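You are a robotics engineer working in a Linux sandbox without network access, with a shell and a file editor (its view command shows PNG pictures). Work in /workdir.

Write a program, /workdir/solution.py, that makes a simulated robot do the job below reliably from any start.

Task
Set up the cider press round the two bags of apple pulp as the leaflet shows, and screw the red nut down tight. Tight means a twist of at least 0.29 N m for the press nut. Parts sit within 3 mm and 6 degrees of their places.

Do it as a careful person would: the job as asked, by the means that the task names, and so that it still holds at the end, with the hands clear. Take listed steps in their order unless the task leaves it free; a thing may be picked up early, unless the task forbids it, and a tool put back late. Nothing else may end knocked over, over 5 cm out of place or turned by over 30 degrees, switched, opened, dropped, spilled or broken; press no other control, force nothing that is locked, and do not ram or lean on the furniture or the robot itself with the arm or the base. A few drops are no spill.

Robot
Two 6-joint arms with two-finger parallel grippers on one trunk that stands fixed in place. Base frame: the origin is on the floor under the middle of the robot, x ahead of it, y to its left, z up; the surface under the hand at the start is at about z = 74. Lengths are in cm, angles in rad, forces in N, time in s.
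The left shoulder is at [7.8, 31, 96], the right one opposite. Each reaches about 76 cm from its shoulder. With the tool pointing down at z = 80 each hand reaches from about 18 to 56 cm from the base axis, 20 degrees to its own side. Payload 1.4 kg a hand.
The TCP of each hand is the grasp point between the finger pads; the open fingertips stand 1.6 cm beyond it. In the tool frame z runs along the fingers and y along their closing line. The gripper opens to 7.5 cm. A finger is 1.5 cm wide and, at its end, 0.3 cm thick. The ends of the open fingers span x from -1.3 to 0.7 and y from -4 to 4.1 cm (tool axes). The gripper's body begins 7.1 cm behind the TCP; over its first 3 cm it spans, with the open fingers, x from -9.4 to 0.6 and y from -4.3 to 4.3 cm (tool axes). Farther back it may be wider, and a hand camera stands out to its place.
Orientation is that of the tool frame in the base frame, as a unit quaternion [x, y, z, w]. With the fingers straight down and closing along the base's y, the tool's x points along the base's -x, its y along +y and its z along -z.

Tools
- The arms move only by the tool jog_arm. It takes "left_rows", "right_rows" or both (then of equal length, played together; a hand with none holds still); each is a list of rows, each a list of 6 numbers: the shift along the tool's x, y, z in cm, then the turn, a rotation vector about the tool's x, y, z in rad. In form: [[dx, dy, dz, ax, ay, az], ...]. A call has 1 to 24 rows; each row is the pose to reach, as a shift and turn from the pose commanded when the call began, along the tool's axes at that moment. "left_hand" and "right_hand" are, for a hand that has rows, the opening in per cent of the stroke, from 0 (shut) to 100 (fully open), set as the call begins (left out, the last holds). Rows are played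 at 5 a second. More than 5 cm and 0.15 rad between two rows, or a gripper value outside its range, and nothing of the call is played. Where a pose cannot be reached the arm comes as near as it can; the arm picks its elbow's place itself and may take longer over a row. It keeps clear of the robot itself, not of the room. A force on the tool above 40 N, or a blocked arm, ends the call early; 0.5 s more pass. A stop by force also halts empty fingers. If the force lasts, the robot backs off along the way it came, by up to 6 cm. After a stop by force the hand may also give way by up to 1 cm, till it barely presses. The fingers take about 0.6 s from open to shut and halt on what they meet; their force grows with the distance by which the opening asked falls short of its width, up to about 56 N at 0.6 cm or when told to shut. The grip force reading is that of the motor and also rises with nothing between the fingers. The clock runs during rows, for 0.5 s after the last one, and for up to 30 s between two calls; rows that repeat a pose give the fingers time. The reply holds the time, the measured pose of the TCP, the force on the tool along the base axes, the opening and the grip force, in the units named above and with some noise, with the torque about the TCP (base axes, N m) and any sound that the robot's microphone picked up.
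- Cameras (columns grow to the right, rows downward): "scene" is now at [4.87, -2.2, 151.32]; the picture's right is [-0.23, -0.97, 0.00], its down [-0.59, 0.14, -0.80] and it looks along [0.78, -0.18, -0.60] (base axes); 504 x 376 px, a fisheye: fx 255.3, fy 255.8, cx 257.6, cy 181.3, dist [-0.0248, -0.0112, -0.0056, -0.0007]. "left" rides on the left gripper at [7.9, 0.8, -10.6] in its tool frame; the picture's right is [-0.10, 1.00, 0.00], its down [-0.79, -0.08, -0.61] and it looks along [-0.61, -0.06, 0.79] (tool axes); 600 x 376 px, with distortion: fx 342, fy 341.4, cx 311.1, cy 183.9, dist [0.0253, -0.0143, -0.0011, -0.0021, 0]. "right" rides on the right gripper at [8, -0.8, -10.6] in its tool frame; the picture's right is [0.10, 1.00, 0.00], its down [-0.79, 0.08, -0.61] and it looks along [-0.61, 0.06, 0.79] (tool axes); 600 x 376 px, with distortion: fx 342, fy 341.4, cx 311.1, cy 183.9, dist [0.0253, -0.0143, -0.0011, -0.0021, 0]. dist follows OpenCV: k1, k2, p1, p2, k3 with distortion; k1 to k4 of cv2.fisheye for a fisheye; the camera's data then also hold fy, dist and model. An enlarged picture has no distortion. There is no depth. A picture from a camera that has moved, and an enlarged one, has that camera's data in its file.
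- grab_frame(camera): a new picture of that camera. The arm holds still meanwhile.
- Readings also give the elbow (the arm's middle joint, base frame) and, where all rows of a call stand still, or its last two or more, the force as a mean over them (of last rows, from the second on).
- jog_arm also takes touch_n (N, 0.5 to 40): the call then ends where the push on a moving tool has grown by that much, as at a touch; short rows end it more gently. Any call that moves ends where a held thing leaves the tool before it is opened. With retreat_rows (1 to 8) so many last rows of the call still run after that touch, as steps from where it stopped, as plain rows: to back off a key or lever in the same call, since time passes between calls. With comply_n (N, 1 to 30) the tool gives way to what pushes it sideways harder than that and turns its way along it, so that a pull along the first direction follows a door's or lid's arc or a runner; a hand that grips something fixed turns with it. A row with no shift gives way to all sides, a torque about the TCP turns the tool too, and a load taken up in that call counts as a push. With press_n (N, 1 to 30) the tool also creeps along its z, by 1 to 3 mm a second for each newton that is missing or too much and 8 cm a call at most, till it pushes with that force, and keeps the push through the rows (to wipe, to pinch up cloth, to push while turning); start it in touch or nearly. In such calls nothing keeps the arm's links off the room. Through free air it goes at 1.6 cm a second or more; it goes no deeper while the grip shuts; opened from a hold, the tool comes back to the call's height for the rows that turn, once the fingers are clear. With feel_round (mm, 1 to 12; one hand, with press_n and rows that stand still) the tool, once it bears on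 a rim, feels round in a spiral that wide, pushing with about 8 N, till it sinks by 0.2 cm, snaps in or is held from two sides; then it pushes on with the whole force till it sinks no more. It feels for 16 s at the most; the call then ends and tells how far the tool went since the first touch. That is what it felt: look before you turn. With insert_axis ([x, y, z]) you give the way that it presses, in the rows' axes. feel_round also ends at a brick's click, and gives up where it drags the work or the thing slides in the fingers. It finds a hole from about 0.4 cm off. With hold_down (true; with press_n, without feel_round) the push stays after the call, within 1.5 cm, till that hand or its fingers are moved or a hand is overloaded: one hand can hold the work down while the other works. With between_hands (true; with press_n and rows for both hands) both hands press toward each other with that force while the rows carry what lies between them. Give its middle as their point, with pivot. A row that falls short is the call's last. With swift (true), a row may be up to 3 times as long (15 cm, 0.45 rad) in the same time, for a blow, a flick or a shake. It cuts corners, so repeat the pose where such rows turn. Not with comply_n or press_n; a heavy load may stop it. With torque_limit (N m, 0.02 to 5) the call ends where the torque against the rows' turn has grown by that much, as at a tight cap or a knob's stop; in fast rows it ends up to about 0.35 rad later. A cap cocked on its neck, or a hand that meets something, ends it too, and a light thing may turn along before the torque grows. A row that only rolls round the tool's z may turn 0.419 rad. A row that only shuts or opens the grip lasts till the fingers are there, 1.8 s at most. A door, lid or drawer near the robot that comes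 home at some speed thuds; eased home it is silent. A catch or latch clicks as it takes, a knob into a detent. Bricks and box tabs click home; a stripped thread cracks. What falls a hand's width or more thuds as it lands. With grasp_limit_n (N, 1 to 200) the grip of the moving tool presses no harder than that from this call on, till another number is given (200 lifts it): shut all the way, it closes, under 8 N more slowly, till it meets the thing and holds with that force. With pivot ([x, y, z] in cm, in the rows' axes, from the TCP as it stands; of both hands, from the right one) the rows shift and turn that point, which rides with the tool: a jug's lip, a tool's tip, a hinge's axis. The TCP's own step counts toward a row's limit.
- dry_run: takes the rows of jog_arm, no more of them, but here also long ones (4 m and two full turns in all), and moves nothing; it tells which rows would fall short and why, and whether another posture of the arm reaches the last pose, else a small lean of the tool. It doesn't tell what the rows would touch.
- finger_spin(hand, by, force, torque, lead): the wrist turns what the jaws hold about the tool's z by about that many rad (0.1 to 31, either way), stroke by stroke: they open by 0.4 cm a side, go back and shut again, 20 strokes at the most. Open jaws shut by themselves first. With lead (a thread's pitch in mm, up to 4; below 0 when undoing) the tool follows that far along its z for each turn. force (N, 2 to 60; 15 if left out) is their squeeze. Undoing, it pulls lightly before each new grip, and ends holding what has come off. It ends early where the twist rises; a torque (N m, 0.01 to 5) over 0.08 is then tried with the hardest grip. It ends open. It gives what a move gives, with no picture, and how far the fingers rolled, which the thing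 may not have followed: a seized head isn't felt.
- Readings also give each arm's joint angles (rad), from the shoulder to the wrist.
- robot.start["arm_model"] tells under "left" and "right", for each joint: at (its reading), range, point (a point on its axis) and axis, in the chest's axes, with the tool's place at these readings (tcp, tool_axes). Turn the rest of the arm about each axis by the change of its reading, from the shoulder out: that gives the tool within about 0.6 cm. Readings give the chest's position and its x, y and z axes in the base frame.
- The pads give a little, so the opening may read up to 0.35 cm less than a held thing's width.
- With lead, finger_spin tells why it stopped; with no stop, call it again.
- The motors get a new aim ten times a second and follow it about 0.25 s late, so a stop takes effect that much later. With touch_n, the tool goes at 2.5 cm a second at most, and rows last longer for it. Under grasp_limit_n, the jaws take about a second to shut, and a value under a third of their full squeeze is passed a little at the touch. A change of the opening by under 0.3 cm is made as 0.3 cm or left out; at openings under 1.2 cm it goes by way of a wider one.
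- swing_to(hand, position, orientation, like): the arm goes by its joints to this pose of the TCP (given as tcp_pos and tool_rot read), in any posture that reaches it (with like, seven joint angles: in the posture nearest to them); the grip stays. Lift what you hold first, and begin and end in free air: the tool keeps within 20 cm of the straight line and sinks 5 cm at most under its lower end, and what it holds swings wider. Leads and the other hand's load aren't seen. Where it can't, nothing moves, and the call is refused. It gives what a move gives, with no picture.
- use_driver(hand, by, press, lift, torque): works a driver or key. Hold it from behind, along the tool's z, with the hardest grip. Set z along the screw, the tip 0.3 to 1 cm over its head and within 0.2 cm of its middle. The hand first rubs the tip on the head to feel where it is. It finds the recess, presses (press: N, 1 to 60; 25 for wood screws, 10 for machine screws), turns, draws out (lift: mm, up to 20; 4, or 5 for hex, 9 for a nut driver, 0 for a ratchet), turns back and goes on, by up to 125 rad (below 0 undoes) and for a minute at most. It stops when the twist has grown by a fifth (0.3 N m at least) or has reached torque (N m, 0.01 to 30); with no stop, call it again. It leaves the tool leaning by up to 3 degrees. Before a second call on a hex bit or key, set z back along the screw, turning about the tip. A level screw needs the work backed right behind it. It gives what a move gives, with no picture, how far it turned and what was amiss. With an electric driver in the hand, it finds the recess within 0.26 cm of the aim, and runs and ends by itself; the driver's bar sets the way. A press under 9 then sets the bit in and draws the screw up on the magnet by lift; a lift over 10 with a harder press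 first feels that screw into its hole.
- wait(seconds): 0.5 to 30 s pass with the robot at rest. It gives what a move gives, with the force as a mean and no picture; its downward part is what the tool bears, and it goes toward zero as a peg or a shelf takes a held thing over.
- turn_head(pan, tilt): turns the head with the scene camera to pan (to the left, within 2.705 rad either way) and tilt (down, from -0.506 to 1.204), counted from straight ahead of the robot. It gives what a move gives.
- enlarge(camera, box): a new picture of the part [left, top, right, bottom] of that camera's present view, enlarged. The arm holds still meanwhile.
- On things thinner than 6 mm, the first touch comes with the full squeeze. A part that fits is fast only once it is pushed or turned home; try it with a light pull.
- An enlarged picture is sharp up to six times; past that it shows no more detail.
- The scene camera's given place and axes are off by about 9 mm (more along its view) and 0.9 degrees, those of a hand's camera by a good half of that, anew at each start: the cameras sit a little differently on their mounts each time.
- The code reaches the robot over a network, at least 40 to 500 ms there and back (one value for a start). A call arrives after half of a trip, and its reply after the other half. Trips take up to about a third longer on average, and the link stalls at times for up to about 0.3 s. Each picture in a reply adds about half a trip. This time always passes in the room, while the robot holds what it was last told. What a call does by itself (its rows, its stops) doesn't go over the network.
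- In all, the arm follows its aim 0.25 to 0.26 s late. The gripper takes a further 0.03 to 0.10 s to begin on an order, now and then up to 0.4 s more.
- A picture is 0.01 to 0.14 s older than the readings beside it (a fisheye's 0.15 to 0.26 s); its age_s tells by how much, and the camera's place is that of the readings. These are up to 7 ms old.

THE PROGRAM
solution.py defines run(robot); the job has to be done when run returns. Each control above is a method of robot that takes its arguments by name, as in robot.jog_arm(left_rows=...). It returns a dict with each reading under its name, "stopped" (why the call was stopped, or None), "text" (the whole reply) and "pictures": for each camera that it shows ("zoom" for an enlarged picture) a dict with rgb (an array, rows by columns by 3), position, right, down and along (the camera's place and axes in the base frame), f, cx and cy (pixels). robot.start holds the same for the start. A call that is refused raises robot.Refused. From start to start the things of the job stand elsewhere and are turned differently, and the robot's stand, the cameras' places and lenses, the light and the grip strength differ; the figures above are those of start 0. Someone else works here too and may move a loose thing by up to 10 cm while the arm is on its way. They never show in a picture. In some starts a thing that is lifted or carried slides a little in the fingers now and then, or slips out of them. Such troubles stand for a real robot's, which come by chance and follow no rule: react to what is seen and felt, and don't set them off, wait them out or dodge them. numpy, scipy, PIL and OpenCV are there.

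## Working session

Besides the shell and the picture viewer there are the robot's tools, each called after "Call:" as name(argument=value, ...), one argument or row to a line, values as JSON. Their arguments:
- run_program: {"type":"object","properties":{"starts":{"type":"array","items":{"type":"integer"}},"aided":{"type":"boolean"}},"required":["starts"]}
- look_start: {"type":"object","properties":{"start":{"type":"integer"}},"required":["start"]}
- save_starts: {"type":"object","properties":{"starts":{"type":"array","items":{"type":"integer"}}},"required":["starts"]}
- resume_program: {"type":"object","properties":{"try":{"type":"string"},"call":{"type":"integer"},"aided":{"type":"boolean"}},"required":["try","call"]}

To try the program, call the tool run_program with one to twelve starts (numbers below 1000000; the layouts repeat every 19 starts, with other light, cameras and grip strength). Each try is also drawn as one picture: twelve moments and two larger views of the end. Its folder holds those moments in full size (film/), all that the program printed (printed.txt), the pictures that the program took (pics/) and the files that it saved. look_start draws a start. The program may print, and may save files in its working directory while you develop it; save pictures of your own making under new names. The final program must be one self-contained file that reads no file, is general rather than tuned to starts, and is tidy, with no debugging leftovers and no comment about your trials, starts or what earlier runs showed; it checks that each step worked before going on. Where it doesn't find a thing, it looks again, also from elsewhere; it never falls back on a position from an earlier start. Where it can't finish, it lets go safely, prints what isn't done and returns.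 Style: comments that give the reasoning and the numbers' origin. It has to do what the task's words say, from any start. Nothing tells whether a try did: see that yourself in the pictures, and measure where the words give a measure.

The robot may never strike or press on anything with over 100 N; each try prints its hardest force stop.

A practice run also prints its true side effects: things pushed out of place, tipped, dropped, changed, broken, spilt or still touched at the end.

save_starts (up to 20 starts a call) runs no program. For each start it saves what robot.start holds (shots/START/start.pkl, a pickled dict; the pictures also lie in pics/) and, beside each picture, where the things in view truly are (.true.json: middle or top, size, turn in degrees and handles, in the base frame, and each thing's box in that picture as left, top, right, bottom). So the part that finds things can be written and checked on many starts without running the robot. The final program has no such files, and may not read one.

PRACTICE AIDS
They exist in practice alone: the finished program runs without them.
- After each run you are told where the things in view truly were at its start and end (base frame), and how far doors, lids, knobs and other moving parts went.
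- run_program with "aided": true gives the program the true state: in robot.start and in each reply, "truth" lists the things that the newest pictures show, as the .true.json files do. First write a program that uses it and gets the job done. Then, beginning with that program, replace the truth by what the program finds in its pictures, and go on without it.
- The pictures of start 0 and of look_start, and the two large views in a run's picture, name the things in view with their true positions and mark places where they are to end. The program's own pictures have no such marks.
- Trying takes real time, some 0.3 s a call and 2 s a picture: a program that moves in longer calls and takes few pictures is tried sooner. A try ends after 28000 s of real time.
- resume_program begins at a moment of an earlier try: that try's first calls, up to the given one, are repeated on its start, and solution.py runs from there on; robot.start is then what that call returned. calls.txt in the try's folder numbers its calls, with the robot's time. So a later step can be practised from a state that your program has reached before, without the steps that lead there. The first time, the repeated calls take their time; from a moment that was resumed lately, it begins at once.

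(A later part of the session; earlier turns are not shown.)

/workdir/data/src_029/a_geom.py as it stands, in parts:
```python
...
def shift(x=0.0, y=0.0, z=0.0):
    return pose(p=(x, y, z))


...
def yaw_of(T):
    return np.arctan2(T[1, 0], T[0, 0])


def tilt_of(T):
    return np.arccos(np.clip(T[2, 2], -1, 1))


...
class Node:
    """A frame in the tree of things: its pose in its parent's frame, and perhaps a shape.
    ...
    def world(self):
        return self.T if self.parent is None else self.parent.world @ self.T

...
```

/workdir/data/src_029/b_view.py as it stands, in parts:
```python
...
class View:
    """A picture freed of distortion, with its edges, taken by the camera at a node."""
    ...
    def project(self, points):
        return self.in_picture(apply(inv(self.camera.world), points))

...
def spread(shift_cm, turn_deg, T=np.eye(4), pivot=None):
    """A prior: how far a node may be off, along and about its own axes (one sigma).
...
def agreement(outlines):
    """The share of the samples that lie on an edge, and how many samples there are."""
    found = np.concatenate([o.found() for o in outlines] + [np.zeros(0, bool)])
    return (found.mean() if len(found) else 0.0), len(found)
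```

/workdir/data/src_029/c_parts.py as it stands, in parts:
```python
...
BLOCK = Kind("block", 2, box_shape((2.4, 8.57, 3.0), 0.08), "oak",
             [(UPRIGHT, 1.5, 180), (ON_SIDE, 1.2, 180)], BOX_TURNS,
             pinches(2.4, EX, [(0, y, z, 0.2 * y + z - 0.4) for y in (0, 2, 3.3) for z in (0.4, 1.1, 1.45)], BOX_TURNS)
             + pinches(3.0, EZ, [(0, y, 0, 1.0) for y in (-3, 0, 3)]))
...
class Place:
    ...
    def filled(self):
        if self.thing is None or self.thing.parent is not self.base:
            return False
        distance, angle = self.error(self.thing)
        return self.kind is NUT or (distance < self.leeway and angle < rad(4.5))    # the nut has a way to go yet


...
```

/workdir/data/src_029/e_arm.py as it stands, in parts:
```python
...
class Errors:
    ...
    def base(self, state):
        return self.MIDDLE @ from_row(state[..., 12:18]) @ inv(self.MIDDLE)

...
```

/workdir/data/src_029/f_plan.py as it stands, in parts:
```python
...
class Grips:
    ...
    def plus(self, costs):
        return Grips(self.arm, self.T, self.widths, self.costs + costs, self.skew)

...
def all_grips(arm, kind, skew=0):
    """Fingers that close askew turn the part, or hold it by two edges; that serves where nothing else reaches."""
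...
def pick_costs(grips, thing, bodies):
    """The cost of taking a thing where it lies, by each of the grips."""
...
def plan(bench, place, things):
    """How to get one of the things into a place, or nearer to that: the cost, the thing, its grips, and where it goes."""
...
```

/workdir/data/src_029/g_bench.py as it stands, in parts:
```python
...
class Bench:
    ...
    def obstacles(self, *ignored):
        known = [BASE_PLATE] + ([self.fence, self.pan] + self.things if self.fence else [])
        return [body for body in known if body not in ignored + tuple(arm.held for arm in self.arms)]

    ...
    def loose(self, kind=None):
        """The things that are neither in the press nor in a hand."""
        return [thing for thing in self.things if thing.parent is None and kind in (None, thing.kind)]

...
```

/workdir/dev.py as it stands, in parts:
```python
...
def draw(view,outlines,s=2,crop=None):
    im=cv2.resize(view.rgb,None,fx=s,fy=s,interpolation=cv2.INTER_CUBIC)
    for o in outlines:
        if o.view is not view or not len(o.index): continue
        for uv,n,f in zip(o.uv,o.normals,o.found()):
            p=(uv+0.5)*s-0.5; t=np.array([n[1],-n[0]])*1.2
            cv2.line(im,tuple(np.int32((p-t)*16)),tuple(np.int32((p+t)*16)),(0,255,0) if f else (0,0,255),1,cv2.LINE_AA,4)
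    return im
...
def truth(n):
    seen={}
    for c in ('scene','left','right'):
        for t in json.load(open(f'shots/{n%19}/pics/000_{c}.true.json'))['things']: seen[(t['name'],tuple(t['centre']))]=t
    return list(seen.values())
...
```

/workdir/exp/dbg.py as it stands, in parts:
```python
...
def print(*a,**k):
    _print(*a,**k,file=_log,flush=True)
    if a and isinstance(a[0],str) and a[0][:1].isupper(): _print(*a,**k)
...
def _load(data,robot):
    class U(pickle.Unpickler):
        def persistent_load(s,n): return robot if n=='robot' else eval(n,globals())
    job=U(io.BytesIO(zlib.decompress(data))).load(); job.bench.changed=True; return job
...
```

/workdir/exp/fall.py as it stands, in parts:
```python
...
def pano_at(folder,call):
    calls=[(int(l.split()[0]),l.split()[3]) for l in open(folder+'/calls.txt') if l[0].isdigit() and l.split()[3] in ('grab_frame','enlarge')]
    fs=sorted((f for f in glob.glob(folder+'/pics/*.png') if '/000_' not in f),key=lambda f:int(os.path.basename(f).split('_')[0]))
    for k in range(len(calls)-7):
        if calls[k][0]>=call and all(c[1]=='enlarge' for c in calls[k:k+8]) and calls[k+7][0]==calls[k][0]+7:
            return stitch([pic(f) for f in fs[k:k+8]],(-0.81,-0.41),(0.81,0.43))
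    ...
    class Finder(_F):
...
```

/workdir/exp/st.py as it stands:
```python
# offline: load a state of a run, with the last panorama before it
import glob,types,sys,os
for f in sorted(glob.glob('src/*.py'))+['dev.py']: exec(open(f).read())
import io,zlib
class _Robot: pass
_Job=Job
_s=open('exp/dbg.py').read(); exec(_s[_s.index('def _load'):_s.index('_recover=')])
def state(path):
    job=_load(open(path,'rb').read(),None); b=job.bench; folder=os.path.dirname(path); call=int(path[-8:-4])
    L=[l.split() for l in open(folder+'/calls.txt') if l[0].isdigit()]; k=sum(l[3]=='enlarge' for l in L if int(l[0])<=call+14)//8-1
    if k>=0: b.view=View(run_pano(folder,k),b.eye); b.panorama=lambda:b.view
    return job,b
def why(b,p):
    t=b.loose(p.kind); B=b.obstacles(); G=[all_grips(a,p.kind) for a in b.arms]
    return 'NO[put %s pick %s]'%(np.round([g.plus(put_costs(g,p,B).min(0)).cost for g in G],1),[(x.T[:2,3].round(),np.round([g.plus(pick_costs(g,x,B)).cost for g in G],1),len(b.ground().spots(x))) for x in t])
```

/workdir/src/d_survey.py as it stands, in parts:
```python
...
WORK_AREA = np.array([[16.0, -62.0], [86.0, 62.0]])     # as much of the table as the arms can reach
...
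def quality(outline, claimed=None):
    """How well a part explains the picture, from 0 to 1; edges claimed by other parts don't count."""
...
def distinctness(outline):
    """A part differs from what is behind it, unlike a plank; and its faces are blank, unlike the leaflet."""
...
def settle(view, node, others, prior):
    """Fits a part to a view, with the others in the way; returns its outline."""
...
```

View /tmp/m.png

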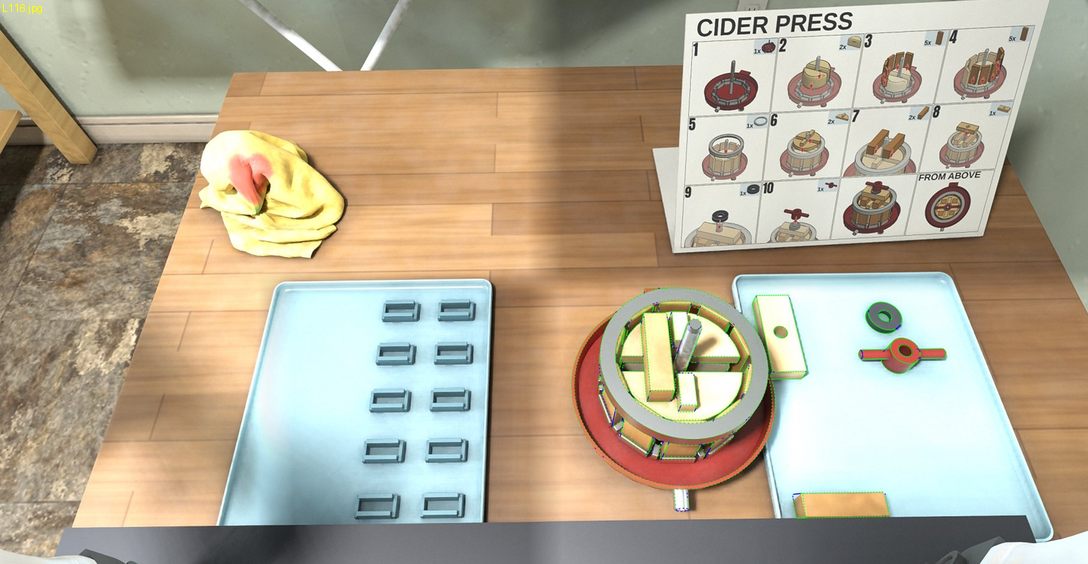

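```bash
cd /workdir && export OMP_NUM_THREADS=1 OPENBLAS_NUM_THREADS=1; python3 - <<'E'
import json
last=None
for l in open('runs/029_start94/truth.txt'):
    c,T=json.loads(l)
    s=[(t['name'],t['centre'],t['yaw'],t['tilt']) for t in T if 'block' in t['name'] and t['centre'][2]<78]
    if s!=last: print(c,s)
    last=s
E
grep -n '^plan\|survey' runs/029_start94/log.txt | cut -c1-170; cat exp/feas.py; ls shots
```

```text
1 [('press block', [19.5, -31.0, 75.9], 0.0, 0)]
4:  L1 c13 survey 20 things 223s pan [33.26 -7.48] -87.0 weak []
11:  L5 c33 survey 20 things 5s pan [ 33.1  -13.29] -90.7 weak []
18:plan bag left 6.3 1.8 0 [40.68 29.22 77.65] -> [34.76  4.53 77.25] False
36:plan bag right 3.7 3.7 0 [34.8   4.45 77.3 ] -> [ 36.51 -13.32  80.58] True
56:plan bag left 6.8 2.4 0 [25.68 29.08 77.65] -> [33.76  4.53 77.25] False
72:plan bag right 3.4 3.4 0 [33.65  4.47 77.29] -> [ 29.71 -13.24  80.58] True
93:plan stave right 1.4 1.4 0 [27.27 19.1  78.86] -> [ 40.22 -13.38  81.8 ] True
116:plan stave left 1.4 1.4 0 [37.95 23.93 78.86] -> [38.89 -9.19 81.8 ] True
139:plan stave left 1.0 1.0 0 [47.69 14.53 78.86] -> [35.36 -6.56 81.8 ] True
161:plan stave left 0.7 0.7 0 [45.31 19.24 78.86] -> [30.96 -6.51 81.8 ] True
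183:plan stave left 1.1 1.1 0 [39.4  12.19 78.86] -> [27.39 -9.04 81.8 ] True
204:plan stave right 2.1 2.1 0 [30.68 21.12 78.86] -> [ 38.79 -17.55  81.8 ] True
229:plan stave right 3.2 3.2 0 [21.32 12.01 78.86] -> [ 35.2 -20.1  81.8] True
250:plan stave right 3.9 3.9 0 [24.43 13.23 78.86] -> [ 30.8  -20.04  81.8 ] True
271:plan stave right 0.7 0.7 0 [27.35 12.05 78.86] -> [ 27.26 -17.42  81.8 ] True
291:plan stave left 2.6 2.6 0 [21.09 23.34 78.86] -> [ 25.96 -13.21  81.8 ] True
315:plan hoop right 0.6 0.6 0 [ 40.66 -41.4   75.3 ] -> [ 33.08 -13.3   85.75] True
333:plan half board right 1.5 1.5 0 [ 27.99 -44.25  75.15] -> [ 36.61 -13.34  84.59] True
357:plan half board right 8.6 8.6 0 [ 27.87 -30.81  75.15] -> [ 29.54 -13.25  84.59] True
380:plan block right 6.7 3.4 0 [ 21.   -40.9   76.29] -> [ 28.76 -46.47  75.9 ] False
396:plan block right 2.5 2.5 0 [ 28.78 -46.33  75.9 ] -> [ 33.11 -10.51  86.87] True
416:plan block right 3.4 3.4 0 [ 32.85 -10.57  86.91] -> [ 33.12 -10.49  86.87] True
427:  L116 c1015 survey 20 things 3s pan [ 33.1  -13.29] -90.6 weak []
430:  L117 c1023 survey 20 things 3s pan [ 33.1  -13.29] -90.6 weak []
433:  L118 c1031 survey 20 things 3s pan [ 33.1  -13.29] -90.7 weak []
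436:  L119 c1039 survey 20 things 3s pan [ 33.1  -13.29] -90.5 weak []
440:  L120 c1048 survey 20 things 3s pan [ 33.1  -13.29] -90.7 weak []
import glob,types
for f in sorted(glob.glob('src/*.py'))+['dev.py']: exec(open(f).read())
import os
SRC={0:19,3:22,4:23,7:26,8:27,9:28,10:29,12:31,13:32,14:33,15:34,16:35,17:36,18:37,1:'runs/020_start1',2:'runs/025_start40',11:'runs/025_start49',6:'runs/020_start6'}
SRC.update(json.load(open('data/src.json')) if os.path.exists('data/src.json') else {})
def world(a,fresh=False):
    a=SRC.get(int(a),SRC.get(a))
    if isinstance(a,int): n=a; P=pano(n)[0]
    else: n=int(a.split('start')[-1]); P=run_pano(a)
    rb=types.SimpleNamespace(start=pickle.load(open(f'shots/{n%19}/start.pkl','rb'))); b=Bench(rb)
    v=View(P,Node(camera_pose(P))); b.eye=v.camera; b.view=v; b.panorama=lambda:v; f=f'data/v{n}.pkl'
    if os.path.exists(f) and not fresh:
        eye,pan,th=pickle.load(open(f,'rb')); b.eye.T=eye; b.pan.T=pan; b.pan.doubt=spread(.04,.1); b.things=[Node(T,kind=KINDS[k]) for k,T in th]
        b.fence=find_fence(v,b.pan,b.things)
        pts=np.vstack([apply(t.world,t.kind.points)[:,:2] for t in [b.pan]+b.things]); b.area=np.array([pts.min(0)-2,pts.max(0)+2]); b.area[0,0]=table_edge(v,b.pan,pts[:,0].min())+1
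    else:
        b.survey(); pickle.dump((b.eye.T,b.pan.T,[(KINDS.index(t.kind),t.T) for t in b.things]),open(f,'wb'))
    return n,b
def fake_ground(b):
    v0=b.view; home={t:t.world.copy() for t in [b.pan]+b.things}; cache={}
    def ground():
        moved=tuple(t for t in home if gap(home[t],t.world)[0]>0.5)
        if moved not in cache:
            m=np.zeros(v0.size[::-1],np.uint8)
            for t in moved: cv2.fillConvexPoly(m,cv2.convexHull(np.int32(v0.project(apply(home[t],t.kind.points)))),255)
            m=cv2.dilate(m,np.ones((21,21))); small=cv2.inpaint(v0.rgb[::4,::4].copy(),m[::4,::4].copy(),3,cv2.INPAINT_TELEA)
            big=cv2.resize(cv2.GaussianBlur(small,(0,0),2),tuple(v0.size)); rgb=np.where(m[...,None]>0,big,v0.rgb)
            cache.clear(); cache[moved]=View(dict(rgb=rgb,f=v0.f[0],cx=v0.centre[0],cy=v0.centre[1]),v0.camera); cache[moved].floor=v0.floor
        return Ground(cache[moved],b.obstacles(),b.area)
    b.ground=ground
if __name__=='__main__':
  for a in sys.argv[1:]:
    n,b=world(a); t0=time.time(); out=[]; fake_ground(b); pan=b.pan; x0=pan.T[0,3]
    for step in leaflet_steps(pan):
        for p in sorted(step,key=lambda p:-p.world[0,3]):
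            name=p.kind.name[:2]*(p.kind is not STAVE)
            for k in range(3):
                try:
                    c,t,g,to=plan(b,p,b.loose(p.kind))
                    if way_to_draw(b)>1.5 and (p.kind is not BAG or c>AWKWARD): pan.T=shift(-way_to_draw(b))@pan.T; out.append('DRAW'); c,t,g,to=plan(b,p,b.loose(p.kind))
                    if not np.isfinite(c): raise Trouble
                except (Trouble,ValueError): 
                    t=b.loose(p.kind); B=b.obstacles(); G=[all_grips(a,p.kind) for a in b.arms]
                    out.append(name+':NO[put %s pick %s]'%(np.round([g.plus(put_costs(g,p,B).min(0)).cost for g in G],1),[(x.T[:2,3].round(),np.round([g.plus(pick_costs(g,x,B)).cost for g in G],1)) for x in t]))
                    if t: t[0].parent,t[0].T=pan,p.T
                    break
                turn=put_costs(g,to,b.obstacles(t))[:,0].argmin(); t.parent,t.T=to.base,to.T@to.turns[turn]
                out.append('%s%s%.0f'%(name,g.arm.name[0].upper(),g.cost)+'s%d'%g.skew*(g.skew>0)+('' if to is p else '>(%.0f,%.0f)'%tuple(to.T[:2,3])))
                if to is p: break
    print(n%19,'pan',round(x0),round(pan.T[0,3]),round(pan.T[1,3]),'edge',round(b.area[0,0]-1),len(b.things),'%.0fs'%(time.time()-t0),' '.join(out).replace('array',''),flush=True)
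0
1
10
11
12
13
14
15
16
17
18
2
3
4
5
6
7
8
9
```

```bash
cd /workdir && sed -n '1,/^def find_pan/p' src/d_survey.py
```

```text
# --------------------------------------------------------------------------
# Finding the things on the table
# --------------------------------------------------------------------------

def fisheye_box(picture, low, high):
    """The box in a fisheye picture whose enlargement shows these tangents of the viewing angles."""
    ab = np.dstack(np.meshgrid(*np.linspace(low, high, 5).T))
    r = np.maximum(np.linalg.norm(ab, axis=-1, keepdims=True), 1e-9)
    bent = np.arctan(r) * np.polyval(np.r_[picture["dist"][::-1], 1], np.arctan(r) ** 2)
    uv = ab * bent / r * [picture["f"], picture["fy"]] + [picture["cx"], picture["cy"]]
    box = [uv[:, 0, 0].max(), uv[0, :, 1].max(), uv[:, -1, 0].min(), uv[-1, :, 1].min()]
    return np.clip(np.rint(box), 0, picture["rgb"].shape[1::-1] * 2).astype(int).tolist()


def stitch(tiles, low, high, f=1120.0):
    """One picture from several enlargements; they share their axes, so each is only scaled and shifted."""
    size = tuple(np.rint(f * np.subtract(high, low)).astype(int))
    centre = -f * np.array(low)
    total = np.zeros(size[::-1] + (4,), np.float32)
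    for tile in tiles:
        scale = f / tile["f"]
        M = np.c_[scale * np.eye(2), centre - scale * np.array([tile["cx"], tile["cy"]])]
        # Weights that fade towards each tile's border leave no seams.
        fade = np.outer(*(np.minimum(np.arange(n) + 1, n - np.arange(n)) for n in tile["rgb"].shape[:2]))
        weight = cv2.warpAffine(fade.astype(np.float32), M, size)[..., None] + 1e-6
        rgb = cv2.warpAffine(tile["rgb"], M, size, flags=cv2.INTER_CUBIC, borderMode=cv2.BORDER_REPLICATE)
        total += weight * np.dstack([rgb, np.ones_like(weight)])
    rgb = np.rint(total[..., :3] / total[..., 3:]).astype(np.uint8)
    return dict(tiles[0], rgb=rgb, f=f, fy=f, cx=centre[0], cy=centre[1])


SURE = 0.6      # a quality that chance fits to clutter or to the leaflet's drawings don't reach
LIKELY = 0.44   # and one that they seldom do
WORK_AREA = np.array([[16.0, -62.0], [86.0, 62.0]])     # as much of the table as the arms can reach


def scan(view, kind, attitudes, area, level, most, play=0.22):
    """Slides a part's outline over a level in each attitude; returns the poses that fit best, to within `play` cm."""
    step, cells = 1.45 * play, 44               # in patches, over each of which the same edges of the part show
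    patches = np.ceil((area[1] - area[0]) / (step * cells)).astype(int)
    offsets = (np.indices((cells, cells)).reshape(2, -1).T - (cells - 1) / 2) * step
    camera, colour = view.camera.world, view.colours[kind.colour]
    moved = (offsets @ camera[:2, :3]).astype(np.float32)
    node, peaks = Node(np.eye(4), kind=kind), []
    for i, j in np.ndindex(*patches):
        middle = area[0] + (np.array([i, j]) * cells + (cells - 1) / 2) * step
        within = (middle + offsets < area[1]).all(1)
        best, best_attitude = np.zeros(cells * cells), np.zeros(cells * cells, int)
        for k, attitude in enumerate(attitudes):
            node.T = shift(*middle, level) @ attitude
            centres = view.in_picture(apply(inv(camera), node.T[None, :3, 3]).astype(np.float32) + moved)
            alive = np.flatnonzero(within & view.inside(centres) & (colour[view.pixel(centres)] | kind.hollow))
            if not len(alive):
                continue
            outline = Outline(view, node, [node], clip=False)
            order = np.random.default_rng(0).permutation(len(outline.index))[:80]
            points = apply(inv(camera), outline.points[order]).astype(np.float32)
            slack = np.float32(play * view.f[0] / max(points[:, 2].mean(), 5))
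            score, excused = np.zeros(cells * cells), crowded(outline, slack)[order]
            for first, last in ((0, 7), (7, 20), (20, 80)):     # most places are given up early
                normals = outline.normals[order[first:last]].astype(np.float32)
                uv = view.in_picture(points[first:last] + moved[alive, None])
                near = 1 / (1 + (view.edge_distance(uv, normals) / slack) ** 2)
                if first:
                    near *= plain(view, uv, normals, slack, colour, excused[first:last])
                score[alive] += near.sum(1) / len(order)
                alive = alive[score[alive] * len(order) > 0.27 * last]
            best_attitude[score > best] = k
            best = np.maximum(best, score)
        highest = cv2.dilate(best.reshape(cells, cells), np.ones((5, 5))).ravel()
        peaks += [(best[cell], shift(*middle + offsets[cell], level) @ attitudes[best_attitude[cell]])
                  for cell in np.flatnonzero((best == highest) & (best > 0.25))]
    return [T for _, T in sorted(peaks, key=lambda peak: -peak[0])[:most]]


def crowded(outline, slack):
    """Which samples have another edge of their own part close inside them."""
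    inner = outline.uv - 2.2 * slack * outline.normals
    offsets = outline.uv[None] - inner[:, None]
    beside = np.abs(dot(offsets, outline.normals[:, None])) < 1.5 * slack
    alike = np.abs(outline.normals @ outline.normals.T) > 0.9
    return (beside & alike & (np.linalg.norm(offsets, axis=-1) < 3 * slack)).any(1)


def plain(view, uv, normals, slack, colour, excused):
    """Just inside a true outline lies the part's colour, and no second edge; in clutter, edges are everywhere."""
    inner = uv - 2.2 * slack * normals
    clear = np.clip(view.edge_distance(inner, normals) / (1.5 * slack), 0.85 * excused, 1)
    return (0.3 + 0.7 * colour[view.pixel(inner)]) * (0.2 + 0.8 * clear)


def quality(outline, claimed=None):
    """How well a part explains the picture, from 0 to 1; edges claimed by other parts don't count."""
    view, normals = outline.view, outline.normals
    colour = view.colours[outline.body.kind.colour]
    weights = outline.found() * plain(view, outline.uv, normals, 2.2, colour, crowded(outline, 2.2))
    if claimed is not None:
        weights *= claimed.ravel()[view.pixel(outline.uv)] == 0
    # Shares are taken in the best and the worst direction, so that long parallel edges alone don't pass.
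    # The few extra samples in the divisor count against a part of which little shows.
    worst, best = np.sort(np.linalg.eigvals(np.linalg.solve(
        normals.T @ normals + 3 * np.eye(2), normals.T @ (normals * weights[:, None]))).real)
    fit = 0.7 * worst + 0.3 * best
    return fit * distinctness(outline) if fit > 0.3 else 0.7 * fit


def distinctness(outline):
    """A part differs from what is behind it, unlike a plank; and its faces are blank, unlike the leaflet."""
    view, uv, normals = outline.view, outline.uv, outline.normals
    step = np.linalg.norm(sample(view.channels, uv + 3.5 * normals) - sample(view.channels, uv - 3.5 * normals), axis=1)
    contrast = np.minimum(step, 1)[outline.silhouette].sum() / max(outline.silhouette.sum(), 1)
    inner = uv[::2, None] + np.linspace(0.2, 0.8, 4)[:, None] * (np.roll(uv, len(uv) // 3, 0) - uv)[::2, None]
    inner = inner.reshape(-1, 2)
    inner = inner[np.linalg.norm(inner[:, None] - uv, axis=-1).min(1) > 4]
    inner = inner[view.first_hit(view.rays(inner), outline.blockers)[1] == outline.blockers.index(outline.body)]
    marked = view.ridge.ravel()[view.pixel(inner[:, None] + np.indices((3, 3)).reshape(2, -1).T - 1)].any(1)
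    return contrast * (1 - 2 * np.clip(marked.sum() / (len(marked) + 5) - 0.1, 0, 0.4))


def claim(outline, claimed):
    for uv, normal in zip(*(a[outline.found()] for a in (outline.uv, outline.normals))):
        ends = np.rint(uv + np.outer([-2.5, 2.5], normal[::-1] * [1, -1])).astype(int)
        cv2.line(claimed, ends[0], ends[1], 1, 3)


def overlap(a, b):
    """How deep two parts reach into each other."""
    T = inv(a.world) @ b.world
    if np.linalg.norm(T[:3, 3]) > a.shape.reach + b.shape.reach:
        return 0.0
    # Points drawn in by a fifth also tell when two outlines coincide.
    return -min(one.shape.distance(apply(X, other.kind.points * scale)).min()
                for one, other, X in ((a, b, T), (b, a, inv(T)))
                for scale in ((1,) if other.kind.hollow else (1, 0.8, 0.3)))


def settle(view, node, others, prior):
    """Fits a part to a view, with the others in the way; returns its outline."""
    mean = node.T
    search([Outline(view, node, others + [node])], node, prior, tries=300)
    outline = Outline(view, node, others + [node])
    refine([outline], {node: prior}, {node: mean}, (2.0, 1.5, 1.0))
    return outline


def best_turn(view, node, others, prior, turns):
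    """A narrow part looks much alike over a range of turns: tries these (degrees), and keeps the closest fit."""
    fits, start = [], node.T
    for turn in rad(turns):
        node.T = pose(rot(turn) @ start[:3, :3], start[:3, 3])
        outline = settle(view, node, others, prior)
        if len(outline.index):
            offset, weight = outline.match(1.0)
            fits.append((((weight > 0) / (1 + (offset / 0.7) ** 2) - 0.45).sum(), node.T))
    node.T = max(fits, key=lambda fit: fit[0])[1] if fits else start
    return Outline(view, node, others + [node])


def level_under(view, node, others):
    """The level of a tray or of the table, by the colour of the ground round a part's foot; in doubt, between them."""
    points, eye = apply(node.T, node.kind.points), view.camera.world[:3, 3]
    foot = points[points[:, 2] < points[:, 2].min() + 0.4]
    ground = foot + 0.7 * unit((foot - node.T[:3, 3]) * [1, 1, 0])
    ground = ground[view.first_hit(ground - eye, others + [node])[0] > 0.995]
    wood = view.colours["wood"][view.pixel(view.project(ground))]
    return np.interp(wood.sum() / (len(wood) + 1), (0.15, 0.6), (TRAY, TABLE))


def land(view, node, level, supports=()):
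    """Slides a part along its line of sight, to the nearest pose in which the level or one of the supports bears it."""
    sight = unit(node.T[:3, 3] - view.camera.world[:3, 3])
    points = apply(node.T, node.kind.points)
    slides = (points[:, 2].min() - level) / max(-sight[2], 0.2) - np.arange(0, 22 if supports else 0.1, 0.2)
    points = (points + slides[:, None, None] * sight).reshape(-1, 3)
    free = np.ones(len(slides), bool)
    for body in supports:
        if np.linalg.norm(np.cross(body.world[:3, 3] - node.T[:3, 3], sight)) < body.shape.reach + node.shape.reach:
            free &= body.shape.distance(apply(inv(body.world), points), 0.1).reshape(len(slides), -1).min(1) > -0.2
    slide = min(slides[free & ~np.r_[False, free[:-1]]], key=abs, default=0.0)
    node.T = shift(*slide * sight) @ node.T


class Finder:
    """Looks in a view for the parts that aren't among the known bodies, of which the pan is the first.

    phantoms: poses at which a hand has looked for a part in vain.
    fallen: whether lying and leaning parts count too, and those that have come to lie on the press.
    """

    def __init__(self, view, known, phantoms, area, fallen=False):
        self.view, self.known, self.phantoms, self.fallen = view, list(known), phantoms, fallen
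        self.claimed = np.zeros(view.size[::-1], np.uint8)
        for body in known:
            claim(Outline(view, body, known), self.claimed)
        self.turns = 13 * (np.indices((3, 3, 3)).reshape(3, -1).T - 1) if fallen \
            else np.outer([0, -12, 12, -25, 25, -40, 40], EZ)
        self.trials, unclaimed = [], view.without(self.claimed)
        for kind in filter(self.missing, KINDS):
            groups = [(kind.all_round([rest]), 24 + 3 * self.missing(kind), 0.22)
                      for rest in kind.rests[:None if fallen else 1]]
            if fallen:      # the leanings are tried coarsely, so the right one may be far down the list
                groups.append((kind.all_round(kind.leanings, 12), 250, 0.3))
            for attitudes, most, play in groups:
                guesses = scan(unclaimed, kind, attitudes, area, TRAY, most, play)
                if fallen:
                    guesses += scan(unclaimed, kind, attitudes, known[0].T[:2, 3] + [[-9.5], [9.5]], TABLE + 9, 12, play)
                for T in guesses:
                    self.try_out(Node(T, kind=kind))

    def try_out(self, node):
        view, known = self.view, self.known
        if self.fallen:
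            land(view, node, level_under(view, node, known), known)
        self.judge(settle(view, node, known, self.prior(node)))
        if (self.fallen or node.kind is STAVE) and 0.25 < node.quality < 0.7:
            self.judge(best_turn(view, node, known, self.prior(node), self.turns))
        if self.fallen:
            land(view, node, level_under(view, node, known), known)
        if node.quality > 0.2 and all(overlap(node, body) < 0.3 for body in known):
            self.trials.append(node)

    def missing(self, kind):
        return kind.count - sum(body.kind is kind for body in self.known)

    def judge(self, outline):
        node = outline.body
        node.quality = quality(outline, self.claimed)
        for T in self.phantoms:
            distance, angle = gap(node.T @ node.kind.alike, T)
            node.quality *= 0.8 if distance[0] < 1.5 and angle.min() < rad(10) else 1

    def prior(self, node):
        lean = 7 if self.fallen else 0
        return spread((0.3, 0.3, 0), (lean, lean, 6), node.T)

    def accept(self, least, plausible=lambda node: True):
        """Takes the trials that are good enough, the best first."""
        view, found = self.view, []
        trials = list(filter(plausible, self.trials))
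        while trials and max(node.quality for node in trials) > least:
            best = max(trials, key=lambda node: node.quality)
            found.append(best)
            self.known.append(best)
            claim(Outline(view, best, self.known), self.claimed)
            trials = [node for node in trials if self.missing(node.kind) and overlap(node, best) < 0.3]
            for node in trials:     # those near it are judged anew, as it may hide some of them
                if gap(node.T, best.T)[0] < 12:
                    outline = Outline(view, node, self.known + [node])
                    refine([outline], {node: self.prior(node)}, windows=(1.5, 1.0))
                    self.judge(outline)
        self.trials = trials
        for node in found:
            others = [body for body in self.known if body is not node]
            if self.fallen or node.kind is STAVE:
                best_turn(view, node, others, self.prior(node), self.turns)
            land(view, node, level_under(view, node, others), others * self.fallen)
            # One view tells the distance only by what the part stands on; a fallen one may lie on a rim or a holder.
            sight = node.T[:3, :3].T @ unit(node.T[:3, 3] - view.camera.world[:3, 3])
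            lean, depth = (5, 0.8) if self.fallen else (0.3, 0.2)
            node.doubt = np.c_[spread((0.15, 0.15, 0.05), (lean, lean, 4), node.T), depth * np.r_[sight, 0, 0, 0]]
        return found


def face_pan(view, pan, others):
    """The ten slots look alike, so only the tab and the spout tell which way the pan faces."""
    start, counts = pan.T, []
    for T in ring(36):
        pan.T = start @ T
        outline = Outline(view, pan, list(others) + [pan])
        counts.append((outline.found() & (np.abs(PAN.shape.edges[outline.index, 1]) > 11.4)).sum())
    counts[0] += 3      # a draw leaves it as it was
    pan.T = start @ ring(36)[np.argmax(counts)]


def find_pan(view, pan, others, level_camera):
```

```bash
cd /workdir && export OMP_NUM_THREADS=1 OPENBLAS_NUM_THREADS=1; cat > /tmp/a.py <<'E'
exec(open('exp/st.py').read())
np.set_printoptions(precision=2,suppress=True,linewidth=190)
job,b=state('runs/029_start94/state1005.bin')
p=[p for p in job.steps[5] if not p.filled()][0]
t=b.loose(BLOCK)[0]
for a in b.arms: print(a.errors.base(a.errors.state)[:3,3], a.errors.state[:6], a.errors.state[12:18])
for x in (20.2,20.6,21):
  t.T=shift(x,-29.9,75.9)
  for skew in (0,15,30,45):
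    print(x,skew,[(lambda g:(round(g.cost,1),len(g.T)))(all_grips(a,BLOCK,skew).plus(pick_costs(all_grips(a,BLOCK,skew),t,b.obstacles()))) for a in b.arms])
  c,t_,g,to=plan(b,p,[t]); print(c,g.arm.name,g.skew,to.world[:3,3]); 
  if np.isfinite(c): print(t.T@g.T[0])
E
python3 /tmp/a.py; cat exp/fall.py
```

```text
[ 0.43  1.11 -0.12] [-0.01 -0.01  0.01 -0.07  0.   -0.01] [-0.7   0.9   0.48  0.   -0.02  0.  ]
[1.68 0.79 0.11] [ 0.   -0.01  0.02 -0.06 -0.01  0.02] [ 0.48  0.79  0.75 -0.   -0.02 -0.  ]
20.2 0 [(np.float64(inf), 0), (np.float64(inf), 0)]
20.2 15 [(np.float64(inf), 0), (np.float64(inf), 0)]
20.2 30 [(np.float64(inf), 0), (np.float64(inf), 0)]
20.2 45 [(np.float64(inf), 0), (np.float64(inf), 0)]
inf left 0 [ 33.06 -16.09  86.87]
20.6 0 [(np.float64(inf), 0), (np.float64(inf), 0)]
20.6 15 [(np.float64(inf), 0), (np.float64(inf), 0)]
20.6 30 [(np.float64(inf), 0), (np.float64(inf), 0)]
20.6 45 [(np.float64(inf), 0), (np.float64(10.2), 16)]
16.348734504179582 right 45 [ 27.76 -48.47  75.9 ]
[[ -0.15  -0.71  -0.69  21.18]
 [ -0.98   0.     0.21 -32.38]
 [ -0.15   0.71  -0.69  77.58]
 [  0.     0.     0.     1.  ]]
21 0 [(np.float64(inf), 0), (np.float64(inf), 0)]
21 15 [(np.float64(inf), 0), (np.float64(inf), 0)]
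21 30 [(np.float64(inf), 0), (np.float64(8.1), 49)]
21 45 [(np.float64(inf), 0), (np.float64(5.4), 29)]
12.10585048465679 right 30 [ 27.76 -40.47  75.9 ]
[[  0.2    0.87  -0.46  21.47]
 [  0.91   0.     0.41 -29.99]
 [  0.35  -0.5   -0.79  78.17]
 [  0.     0.     0.     1.  ]]
exec(open('exp/st.py').read())
import re
np.set_printoptions(precision=2,suppress=True,linewidth=190)
def pano_at(folder,call):
    calls=[(int(l.split()[0]),l.split()[3]) for l in open(folder+'/calls.txt') if l[0].isdigit() and l.split()[3] in ('grab_frame','enlarge')]
    fs=sorted((f for f in glob.glob(folder+'/pics/*.png') if '/000_' not in f),key=lambda f:int(os.path.basename(f).split('_')[0]))
    for k in range(len(calls)-7):
        if calls[k][0]>=call and all(c[1]=='enlarge' for c in calls[k:k+8]) and calls[k+7][0]==calls[k][0]+7:
            return stitch([pic(f) for f in fs[k:k+8]],(-0.81,-0.41),(0.81,0.43))
if __name__=='__main__':
  for path in sys.argv[1:]:
    job=_load(open(path,'rb').read(),None); b=job.bench; folder=os.path.dirname(path); call=int(path[-8:-4])
    P=pano_at(folder,call); b.eye=b.eye or Node(camera_pose(P)); b.view=View(P,b.eye); b.panorama=lambda:b.view
    for a in b.arms:
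        if a.held and a.width<a.held.kind.widths.min()-0.6: b.phantoms.append(a.held.world); b.forget(a.held); a.held=None
    old=list(b.things); t=time.process_time()
    _F=Finder
    class Finder(_F):
        def accept(s,least,pl=lambda n:True):
            T=sorted(filter(pl,s.trials),key=lambda n:-n.quality)[:3]
            if len(old): print('  trials',s.fallen,[(n.kind.name,*n.T[:3,3].round(1).tolist(),round(np.degrees(tilt_of(n.T))),round(float(n.quality),2)) for n in T])
            return _F.accept(s,least,pl)
    b.survey(); Finder=_F
    print(path,len(b.things),'%.0fs'%(time.process_time()-t),[(n.kind.name,n.T[:3,3],round(np.degrees(tilt_of(n.T))),round(n.quality,2)) for n in b.things if n not in old and (old or n.quality<.6 or n.T[2,2]<.99)],flush=True)
    B=[b.pan]+b.things; cv2.imwrite('/tmp/f%s_%d.jpg'%(folder.split('start')[1],call),draw(b.view,[Outline(b.view,x,B) for x in B],1)[...,::-1])
```

```bash
cd /workdir && sed -n '/^class View/,/^def spread/p' src/b_view.py; sed -n '/^def find_pan/,/^class Ground/p' src/d_survey.py
```

```text
class View:
    """A picture freed of distortion, with its edges, taken by the camera at a node."""

    def __init__(self, picture, camera):
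        self.camera = camera
        self.f = np.array([picture["f"], picture.get("fy", picture["f"])])
        self.centre = np.array([picture["cx"], picture["cy"]])
        rgb = picture["rgb"]
        if picture.get("model") == "radial":
            K = np.array([[self.f[0], 0, self.centre[0]], [0, self.f[1], self.centre[1]], [0, 0, 1]])
            maps = cv2.initUndistortRectifyMap(K, np.array(picture["dist"]), None, K,
                                               rgb.shape[1::-1], cv2.CV_32FC1)
            rgb = cv2.remap(rgb, *maps, cv2.INTER_CUBIC, borderMode=cv2.BORDER_REPLICATE)
        self.rgb, self.size = rgb, np.array(rgb.shape[1::-1])
        self.smooth = cv2.GaussianBlur(rgb.astype(np.float32), (0, 0), 0.9)
        self._find_edges()

    def _find_edges(self):
        # The root of the brightness evens out edges in light and in shadow. Colour
        # differences count double: they tell things apart, where shadows change only brightness.
        r, g, b = np.moveaxis(np.sqrt(self.smooth + 10), 2, 0)
        self.channels = np.dstack([(r + g + b) / 3, (r - b), (r + b) / 2 - g])
        self.dx = cv2.Scharr(self.channels, cv2.CV_32F, 1, 0) / 32
        self.dy = cv2.Scharr(self.channels, cv2.CV_32F, 0, 1) / 32
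        xx, yy, xy = dot(self.dx, self.dx), dot(self.dy, self.dy), dot(self.dx, self.dy)
        xx, yy, xy = (cv2.GaussianBlur(m, (0, 0), 0.7) for m in (xx, yy, xy))
        strength = np.sqrt(np.hypot(xx - yy, 2 * xy))
        angle = np.arctan2(2 * xy, xx - yy) / 2
        # Most of a picture is plain, so its lower quartile of gradients measures the grain.
        self.floor = max(0.05, 3.0 * float(np.percentile(strength, 25)))
        grid = np.dstack(np.meshgrid(*(np.arange(n, dtype=np.float32) for n in self.size)))
        step = np.dstack([np.cos(angle), np.sin(angle)])
        # On a mottled surface, such as the bags' cloth, an edge has to stand out from the mottling.
        mottling = cv2.medianBlur((40 * np.minimum(strength / self.floor, 1.5)).astype(np.uint8), 15) / 40
        ridge = strength > self.floor * np.maximum(1, 2.3 * mottling)
        for side in (-1, 1):
            ridge &= strength >= cv2.remap(strength, grid + side * step, None, cv2.INTER_LINEAR)
        self.ridge, self.angle = ridge, angle

    def distances(self):
        """For each edge direction, every pixel's distance to the nearest such edge, in quarter pixels."""
        maps = []
        for k in range(DIRECTIONS):
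            alike = np.cos(2 * (self.angle - k * np.pi / DIRECTIONS)) > np.cos(2 * rad(17))
            distance = cv2.distanceTransform((~(self.ridge & alike)).astype(np.uint8), cv2.DIST_L2, 3)
            maps.append(np.rint(4 * np.minimum(distance, 63)).astype(np.uint8))
        return np.array(maps).ravel()

    def colours(self):
        """Coarse colour masks. They are taken relative to the table's wood, which cancels a colour cast."""
        r, g, b = np.moveaxis(np.log(self.smooth + 8), 2, 0)
        brown = (r - b > 0.35) & (r - 2 * g + b < 0.25) & (g > 4.2)
        r, g, b = (c - np.median(c[brown] if brown.any() else c) for c in (r, g, b))
        warmth, redness = r - b, r - 2 * g + b
        wood, light = (warmth > -0.33) & (redness < 0.3), (warmth > -0.72) | (g > 0.6)
        masks = dict(red=redness > 0.35, wood=wood, table=(np.abs(warmth) < 0.33) & (np.abs(redness) < 0.22),
                     oak=wood | ((warmth > -0.56) & (g > 0.35)),      # its tops are often overexposed
                     pale=light & (warmth < 0.15) & (g > -0.9), cloth=light & (warmth < -0.15) & (g > -1.2),
                     grey=(warmth < -0.35) & (g < 0.4))
        return {name: mask.ravel() for name, mask in masks.items()}

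    def without(self, claimed):
        """The same view, less the edges that are explained already."""
        rest = copy.copy(self)
        rest.ridge = self.ridge & (claimed == 0)
        vars(rest).pop("distances", None)
        return rest

    def pixel(self, uv):
        u, v = ((uv[..., k] + 0.5).astype(np.int32).clip(0, self.size[k] - 1) for k in (0, 1))
        return v * int(self.size[0]) + u

    def edge_distance(self, uv, normals):
        k = np.rint(np.arctan2(normals[..., 1], normals[..., 0]) * DIRECTIONS / np.pi).astype(int)
        return self.distances.take(k % DIRECTIONS * self.size.prod() + self.pixel(uv)).astype(np.float32) / 4

    def in_picture(self, p):
        """The pixels of points that are given in the camera's frame."""
        depth = np.maximum(p[..., 2], 0.5)
        return np.stack([p[..., k] / depth * float(self.f[k]) + float(self.centre[k]) for k in (0, 1)], -1)

    def project(self, points):
        return self.in_picture(apply(inv(self.camera.world), points))

    def rays(self, uv):
        xy = (uv - self.centre) / self.f
        return np.concatenate([xy, np.ones_like(xy[..., :1])], -1) @ self.camera.world[:3, :3].T

    def on_level(self, uv, z):
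        """Where the sight lines through these pixels meet the level z."""
        eye, rays = self.camera.world[:3, 3], self.rays(uv)
        return eye + rays * ((z - eye[2]) / rays[..., 2:])

    def inside(self, uv, margin=3):
        return ((uv > margin) & (uv < self.size - 1 - margin)).all(-1)

    def first_hit(self, rays, bodies):
        """For each ray, how far it gets, and which of the bodies stops it (-1: none)."""
        eye = self.camera.world[:3, 3]
        hits = [np.full(len(rays), 1e9)]
        for body in bodies:
            local = inv(body.world)
            hits.append(body.shape.entry(local[:3, :3] @ eye + local[:3, 3], rays @ local[:3, :3].T))
        return np.min(hits, axis=0), np.argmin(hits, axis=0) - 1


class Outline:
    """The edge samples of one body that show in one view."""

    def __init__(self, view, body, blockers, clip=True):
        self.view, self.body, self.blockers = view, body, blockers
        self.index = np.arange(len(body.shape.edges))
        keep = self.update() & (view.inside(self.uv) | (not clip))
        if body.kind and body.kind.sunk:
            keep &= self.points[:, 2] > body.kind.sunk * (abs(body.world[2, 2]) > 0.9)
        if keep.any():
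            # The solids have sharp edges, which stand 0.41 radii proud of rounded ones. The test
            # is made outside them, so that no edge hides behind its own faces.
            proud = 0.05 + 0.45 * np.minimum(body.shape.edges[:, 12:13], 1.0)
            rays = (self.points + proud * self.outward - view.camera.world[:3, 3])[keep]
            reach, _ = view.first_hit(rays, blockers)
            keep[keep] = reach > 1 - 0.1 / np.linalg.norm(rays, axis=1)
        self.index = self.index[keep]
        self.update()

    def update(self):
        """Projects the samples anew; returns which of them face the camera."""
        view, T, E = self.view, self.body.world, self.body.shape.edges[self.index]
        camera = view.camera.world
        axis = apply(T, E[:, :3])
        along, face_a, face_b = (E[:, k:k + 3] @ T[:3, :3].T for k in (3, 6, 9))
        sight = unit(axis - camera[:3, 3])
        radius = E[:, 12:13]
        lean = radius[:, 0] / np.linalg.norm(axis - camera[:3, 3], axis=1)
        front_a, front_b = dot(face_a, sight) < -lean, dot(face_b, sight) < -lean
        self.silhouette = front_a != front_b
        middle, across = unit(face_a + face_b), np.cross(along, sight)
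        side = unit(across) * np.sign(dot(across, middle))[:, None]
        self.outward = np.where(self.silhouette[:, None], side, middle)
        self.points = axis + radius * self.outward
        p = apply(inv(camera), self.points)
        depth = np.maximum(p[:, 2:], 1e-3)
        self.uv = p[:, :2] / depth * view.f + view.centre
        # slope: pixels moved for each cm that a point moves in the world
        self.slope = (camera[:3, :2].T - (p[:, :2] / depth)[..., None] * camera[:3, 2]) \
            * (view.f / depth)[..., None]
        tangent = unit(dot(self.slope, along[:, None]))
        self.normals = tangent[:, ::-1] * [1, -1]
        away = np.where(self.silhouette[:, None], side, face_b)
        self.normals *= np.where(dot(self.normals, dot(self.slope, away[:, None])) < 0, -1, 1)[:, None]
        self.shade = E[:, 14]
        seen = self.silhouette | (front_a & front_b & (E[:, 13] > 0))
        return seen & (p[:, 2] > 2) & (np.linalg.norm(across, axis=1) > 0.25)

    def motion(self, node):
        """Pixels that each sample moves for a small shift and turn of a node, in its own axes."""
        sign = int(self.body.rides_on(node)) - int(self.view.camera.rides_on(node))
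        T = node.world
        lever = np.cross((self.points - T[:3, 3])[:, None], self.slope)
        return sign * np.concatenate([self.slope @ T[:3, :3], lever @ T[:3, :3]], -1)

    def match(self, window):
        """The offset (px) along each normal to the best edge within about `window`, and its weight."""
        view = self.view
        steps = np.arange(-np.ceil(2 * window + 1), np.ceil(2 * window + 1) + 0.1, 0.5)
        uv = self.uv[:, None] + self.normals[:, None] * steps[:, None]
        dx, dy = sample(view.dx, uv), sample(view.dy, uv)
        nx, ny = self.normals[:, 0, None, None], self.normals[:, 1, None, None]
        rise = dx * nx + dy * ny
        across = np.linalg.norm(rise, axis=-1)
        along = np.linalg.norm(dx * ny - dy * nx, axis=-1)
        before, here, after = across[:, :-2], across[:, 1:-1], across[:, 2:]
        peak = (here >= before) & (here > after) & (here > view.floor) & (along[:, 1:-1] < 0.6 * here)
        # Shade is judged in green, in which steel and the red pan differ most.
        peak &= (rise[:, 1:-1, 0] - rise[:, 1:-1, 2] * 2 / 3) * self.shade[:, None] <= 0
        merit = peak * here / (here + 3 * view.floor) * np.exp(-0.5 * (steps[1:-1] / window) ** 2)
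        rows, best = np.arange(len(uv)), merit.argmax(1)
        a, b, c = before[rows, best], here[rows, best], after[rows, best]
        offset = steps[1:-1][best] + 0.25 * ((a - c) / np.minimum(a - 2 * b + c, -1e-9)).clip(-1, 1)
        return offset, peak[rows, best] * b / (b + view.floor)

    def found(self):
        """Which samples have an edge of the picture right on them."""
        if not len(self.index):
            return np.zeros(0, bool)
        scale = np.linalg.norm(self.slope, axis=-1).mean()
        within = 1.5 + min(1.5, scale * self.body.kind.uneven) if self.body.kind else 1.5
        offset, weight = self.match(within)
        return (weight > 0) & (np.abs(offset) < within)


def spread(shift_cm, turn_deg, T=np.eye(4), pivot=None):
def find_pan(view, pan, others, level_camera):
    """Moves the pan, with what is in it, to the largest red patch; tells whether its outline fits there."""
    red = view.colours["red"].reshape(view.size[::-1]).astype(np.uint8)
    count, labels, stats, _ = cv2.connectedComponentsWithStats(cv2.morphologyEx(red, cv2.MORPH_CLOSE, np.ones((15, 15))))
    if count < 2:
        return False
    uv = np.argwhere(labels == 1 + stats[1:, cv2.CC_STAT_AREA].argmax())[::7, ::-1]
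    ground = view.on_level(uv.astype(float), TABLE + 4.5)[:, :2]
    middle = (ground.min(0) + ground.max(0)) / 2
    poses = scan(view, PAN, PAN.all_round([(np.eye(4), 36)]), middle + [[-7], [7]], TABLE, 1)
    if not poses:
        return False
    pan.T = poses[0]
    bodies = list(others) + [pan]
    # With the camera not yet levelled, the pan seems tilted, and nearer or farther than it is.
    sight = pan.T[:3, :3].T @ unit(pan.T[:3, 3] - view.camera.world[:3, 3])
    loose = np.c_[spread((0.3, 0.3, 0), (1, 1, 3)), 1.5 * np.r_[sight, 0, 0, 0]]
    prior = loose if level_camera else spread((0.3, 0.3, 0), (0, 0, 3))
    fits = []
    for turn in rad([0, -12, 12]):
        pan.T = poses[0] @ flat(yaw=turn)
        for scale in (1, 0.3):
            search([Outline(view, pan, bodies)], pan, scale * prior)
        outline = Outline(view, pan, bodies)
        refine([outline], {pan: prior})
        fits.append((agreement([outline])[0], pan.T))
    pan.T = max(fits, key=lambda fit: fit[0])[1]
    face_pan(view, pan, others)
    outline = Outline(view, pan, bodies)
    refine([outline], {pan: prior})
    if agreement([outline])[0] < 0.55:
        return False
    if level_camera:
        eye = view.camera.T[:3, 3]
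        upright = pose(rot(np.cross(pan.T[:3, 2], EZ)))
        C = shift(*eye) @ upright @ shift(*-eye)
        C = shift(z=TABLE - (C @ pan.T)[2, 3]) @ C
        view.camera.T, pan.T = C @ view.camera.T, C @ pan.T
    return True


def find_fence(view, pan, things):
    """The foot of what stands behind the work, the leaflet above all, as a row of posts.

    It is whatever isn't wood and hangs together with the picture's upper edge.
    """
    other = (~view.colours["wood"]).reshape(view.size[::-1]).astype(np.uint8)
    other = cv2.morphologyEx(other, cv2.MORPH_CLOSE, np.ones((5, 5)))
    other[int(view.project(pan.T[None, :3, 3])[0, 1]):] = 0      # what is nearer than the pan doesn't count
    for thing in [pan] + things:    # the parts and the tray round them are no part of it
        for uv in view.project(apply(thing.world, thing.kind.points[::5])):
            cv2.circle(other, np.rint(uv).astype(int), 45, 0, -1)
    labels = cv2.connectedComponents(cv2.morphologyEx(other, cv2.MORPH_OPEN, np.ones((13, 13))))[1]
    uv = np.argwhere(np.isin(labels, labels[0]) & (labels > 0))[::3, ::-1]
    feet, fence = view.on_level(uv.astype(float), TABLE), Shape()
    ys = np.arange(-75, 30, 3.0)
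    xs = [feet[np.abs(feet[:, 1] - y) < 1.5, 0].min(initial=95) for y in ys]
    for x, y in zip(grey_opening(xs, 4), ys):       # brown drawings on the leaflet would leave notches
        fence.box((x, y - 1.5, TABLE), (x + 40, y + 1.5, TABLE + 8), edges=None)
        fence.box((x + 1.5, y - 1.5, TABLE), (x + 40, y + 1.5, TABLE + 27), edges=None)    # it leans back
    return Node(np.eye(4), shape=fence.finish(200))


def table_edge(view, pan, farthest):
    """The x of the table's front edge: the first line nearer than `farthest` that crosses the lane between the trays."""
    xs, ys = np.arange(farthest, farthest - 9, -0.1), pan.T[1, 3] + np.arange(-10, 10, 0.2)
    uv = view.project(np.stack(np.broadcast_arrays(xs[:, None], ys, TABLE), -1))
    lines = (view.edge_distance(uv, np.array([0.0, 1.0])) < 2.5).mean(1) > 0.7
    return xs[lines.argmax()] if lines.any() else farthest - 2


class Ground:
```

```bash
cd /workdir && export OMP_NUM_THREADS=1 OPENBLAS_NUM_THREADS=1; cat > /tmp/a.py <<'E'
exec(open('exp/fall.py').read().split("if __name__")[0])
job,b=state('runs/029_start94/state1005.bin')
job=_load(open('runs/029_start94/state0033.bin' if os.path.exists('runs/029_start94/state0033.bin') else sorted(glob.glob('runs/029_start94/state*'))[1],'rb').read(),None); b=job.bench
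v=View(pano_at('runs/029_start94',25),b.eye); b.view=v
print(b.eye.T[:3,3],[(t.kind.name,t.T[:3,3],round(t.quality,2),round(np.degrees(tilt_of(t.T)))) for t in b.things if t.kind is BLOCK])
known=[b.pan]+[t for t in b.things if t.kind is not BLOCK]
F=Finder(v,known,[],WORK_AREA)
print([(n.kind.name,n.T[:3,3],round(np.degrees(yaw_of(n.T))),round(float(n.quality),2)) for n in sorted(F.trials,key=lambda n:-n.quality)[:5]])
N=[Node(shift(20.7,y,75.9),kind=BLOCK) for y in (-29.9,-40.9)]
O=[settle(v,n,known,spread((.3,.3,0),(0,0,6))) for n in N]
print([(o.body.T[:3,3],quality(o),distinctness(o),agreement([o])) for o in O])
im=draw(v,O,3); u=v.project(np.array([[21,-35,76]]))[0]*3
cv2.imwrite('/tmp/m.png',im[int(u[1])-170:int(u[1])+130,int(u[0])-480:int(u[0])+480,::-1])
E
python3 /tmp/a.py
```

```text
[  3.04   0.   148.86] [('block', array([ 20.96, -30.  ,  76.13]), np.float64(0.74), 13), ('block', array([ 21.  , -40.9 ,  76.29]), np.float64(0.61), 13)]
[('block', array([ 21.17, -18.35,  75.9 ]), 0, 0.27), ('block', array([ 20.69, -30.07,  75.9 ]), 0, 0.25), ('block', array([30.4 , 61.08, 75.9 ]), 74, 0.21), ('block', array([41.93, 53.08, 75.9 ]), 91, 0.2)]
[(array([ 20.69, -30.07,  75.9 ]), np.float64(0.2518329801217711), np.float64(0.5903429777725883), (np.float64(0.5942028985507246), 138)), (array([ 20.66, -40.76,  75.9 ]), np.float64(0.0725771476836214), np.float64(0.4196647691430513), (np.float64(0.427536231884058), 138))]
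```

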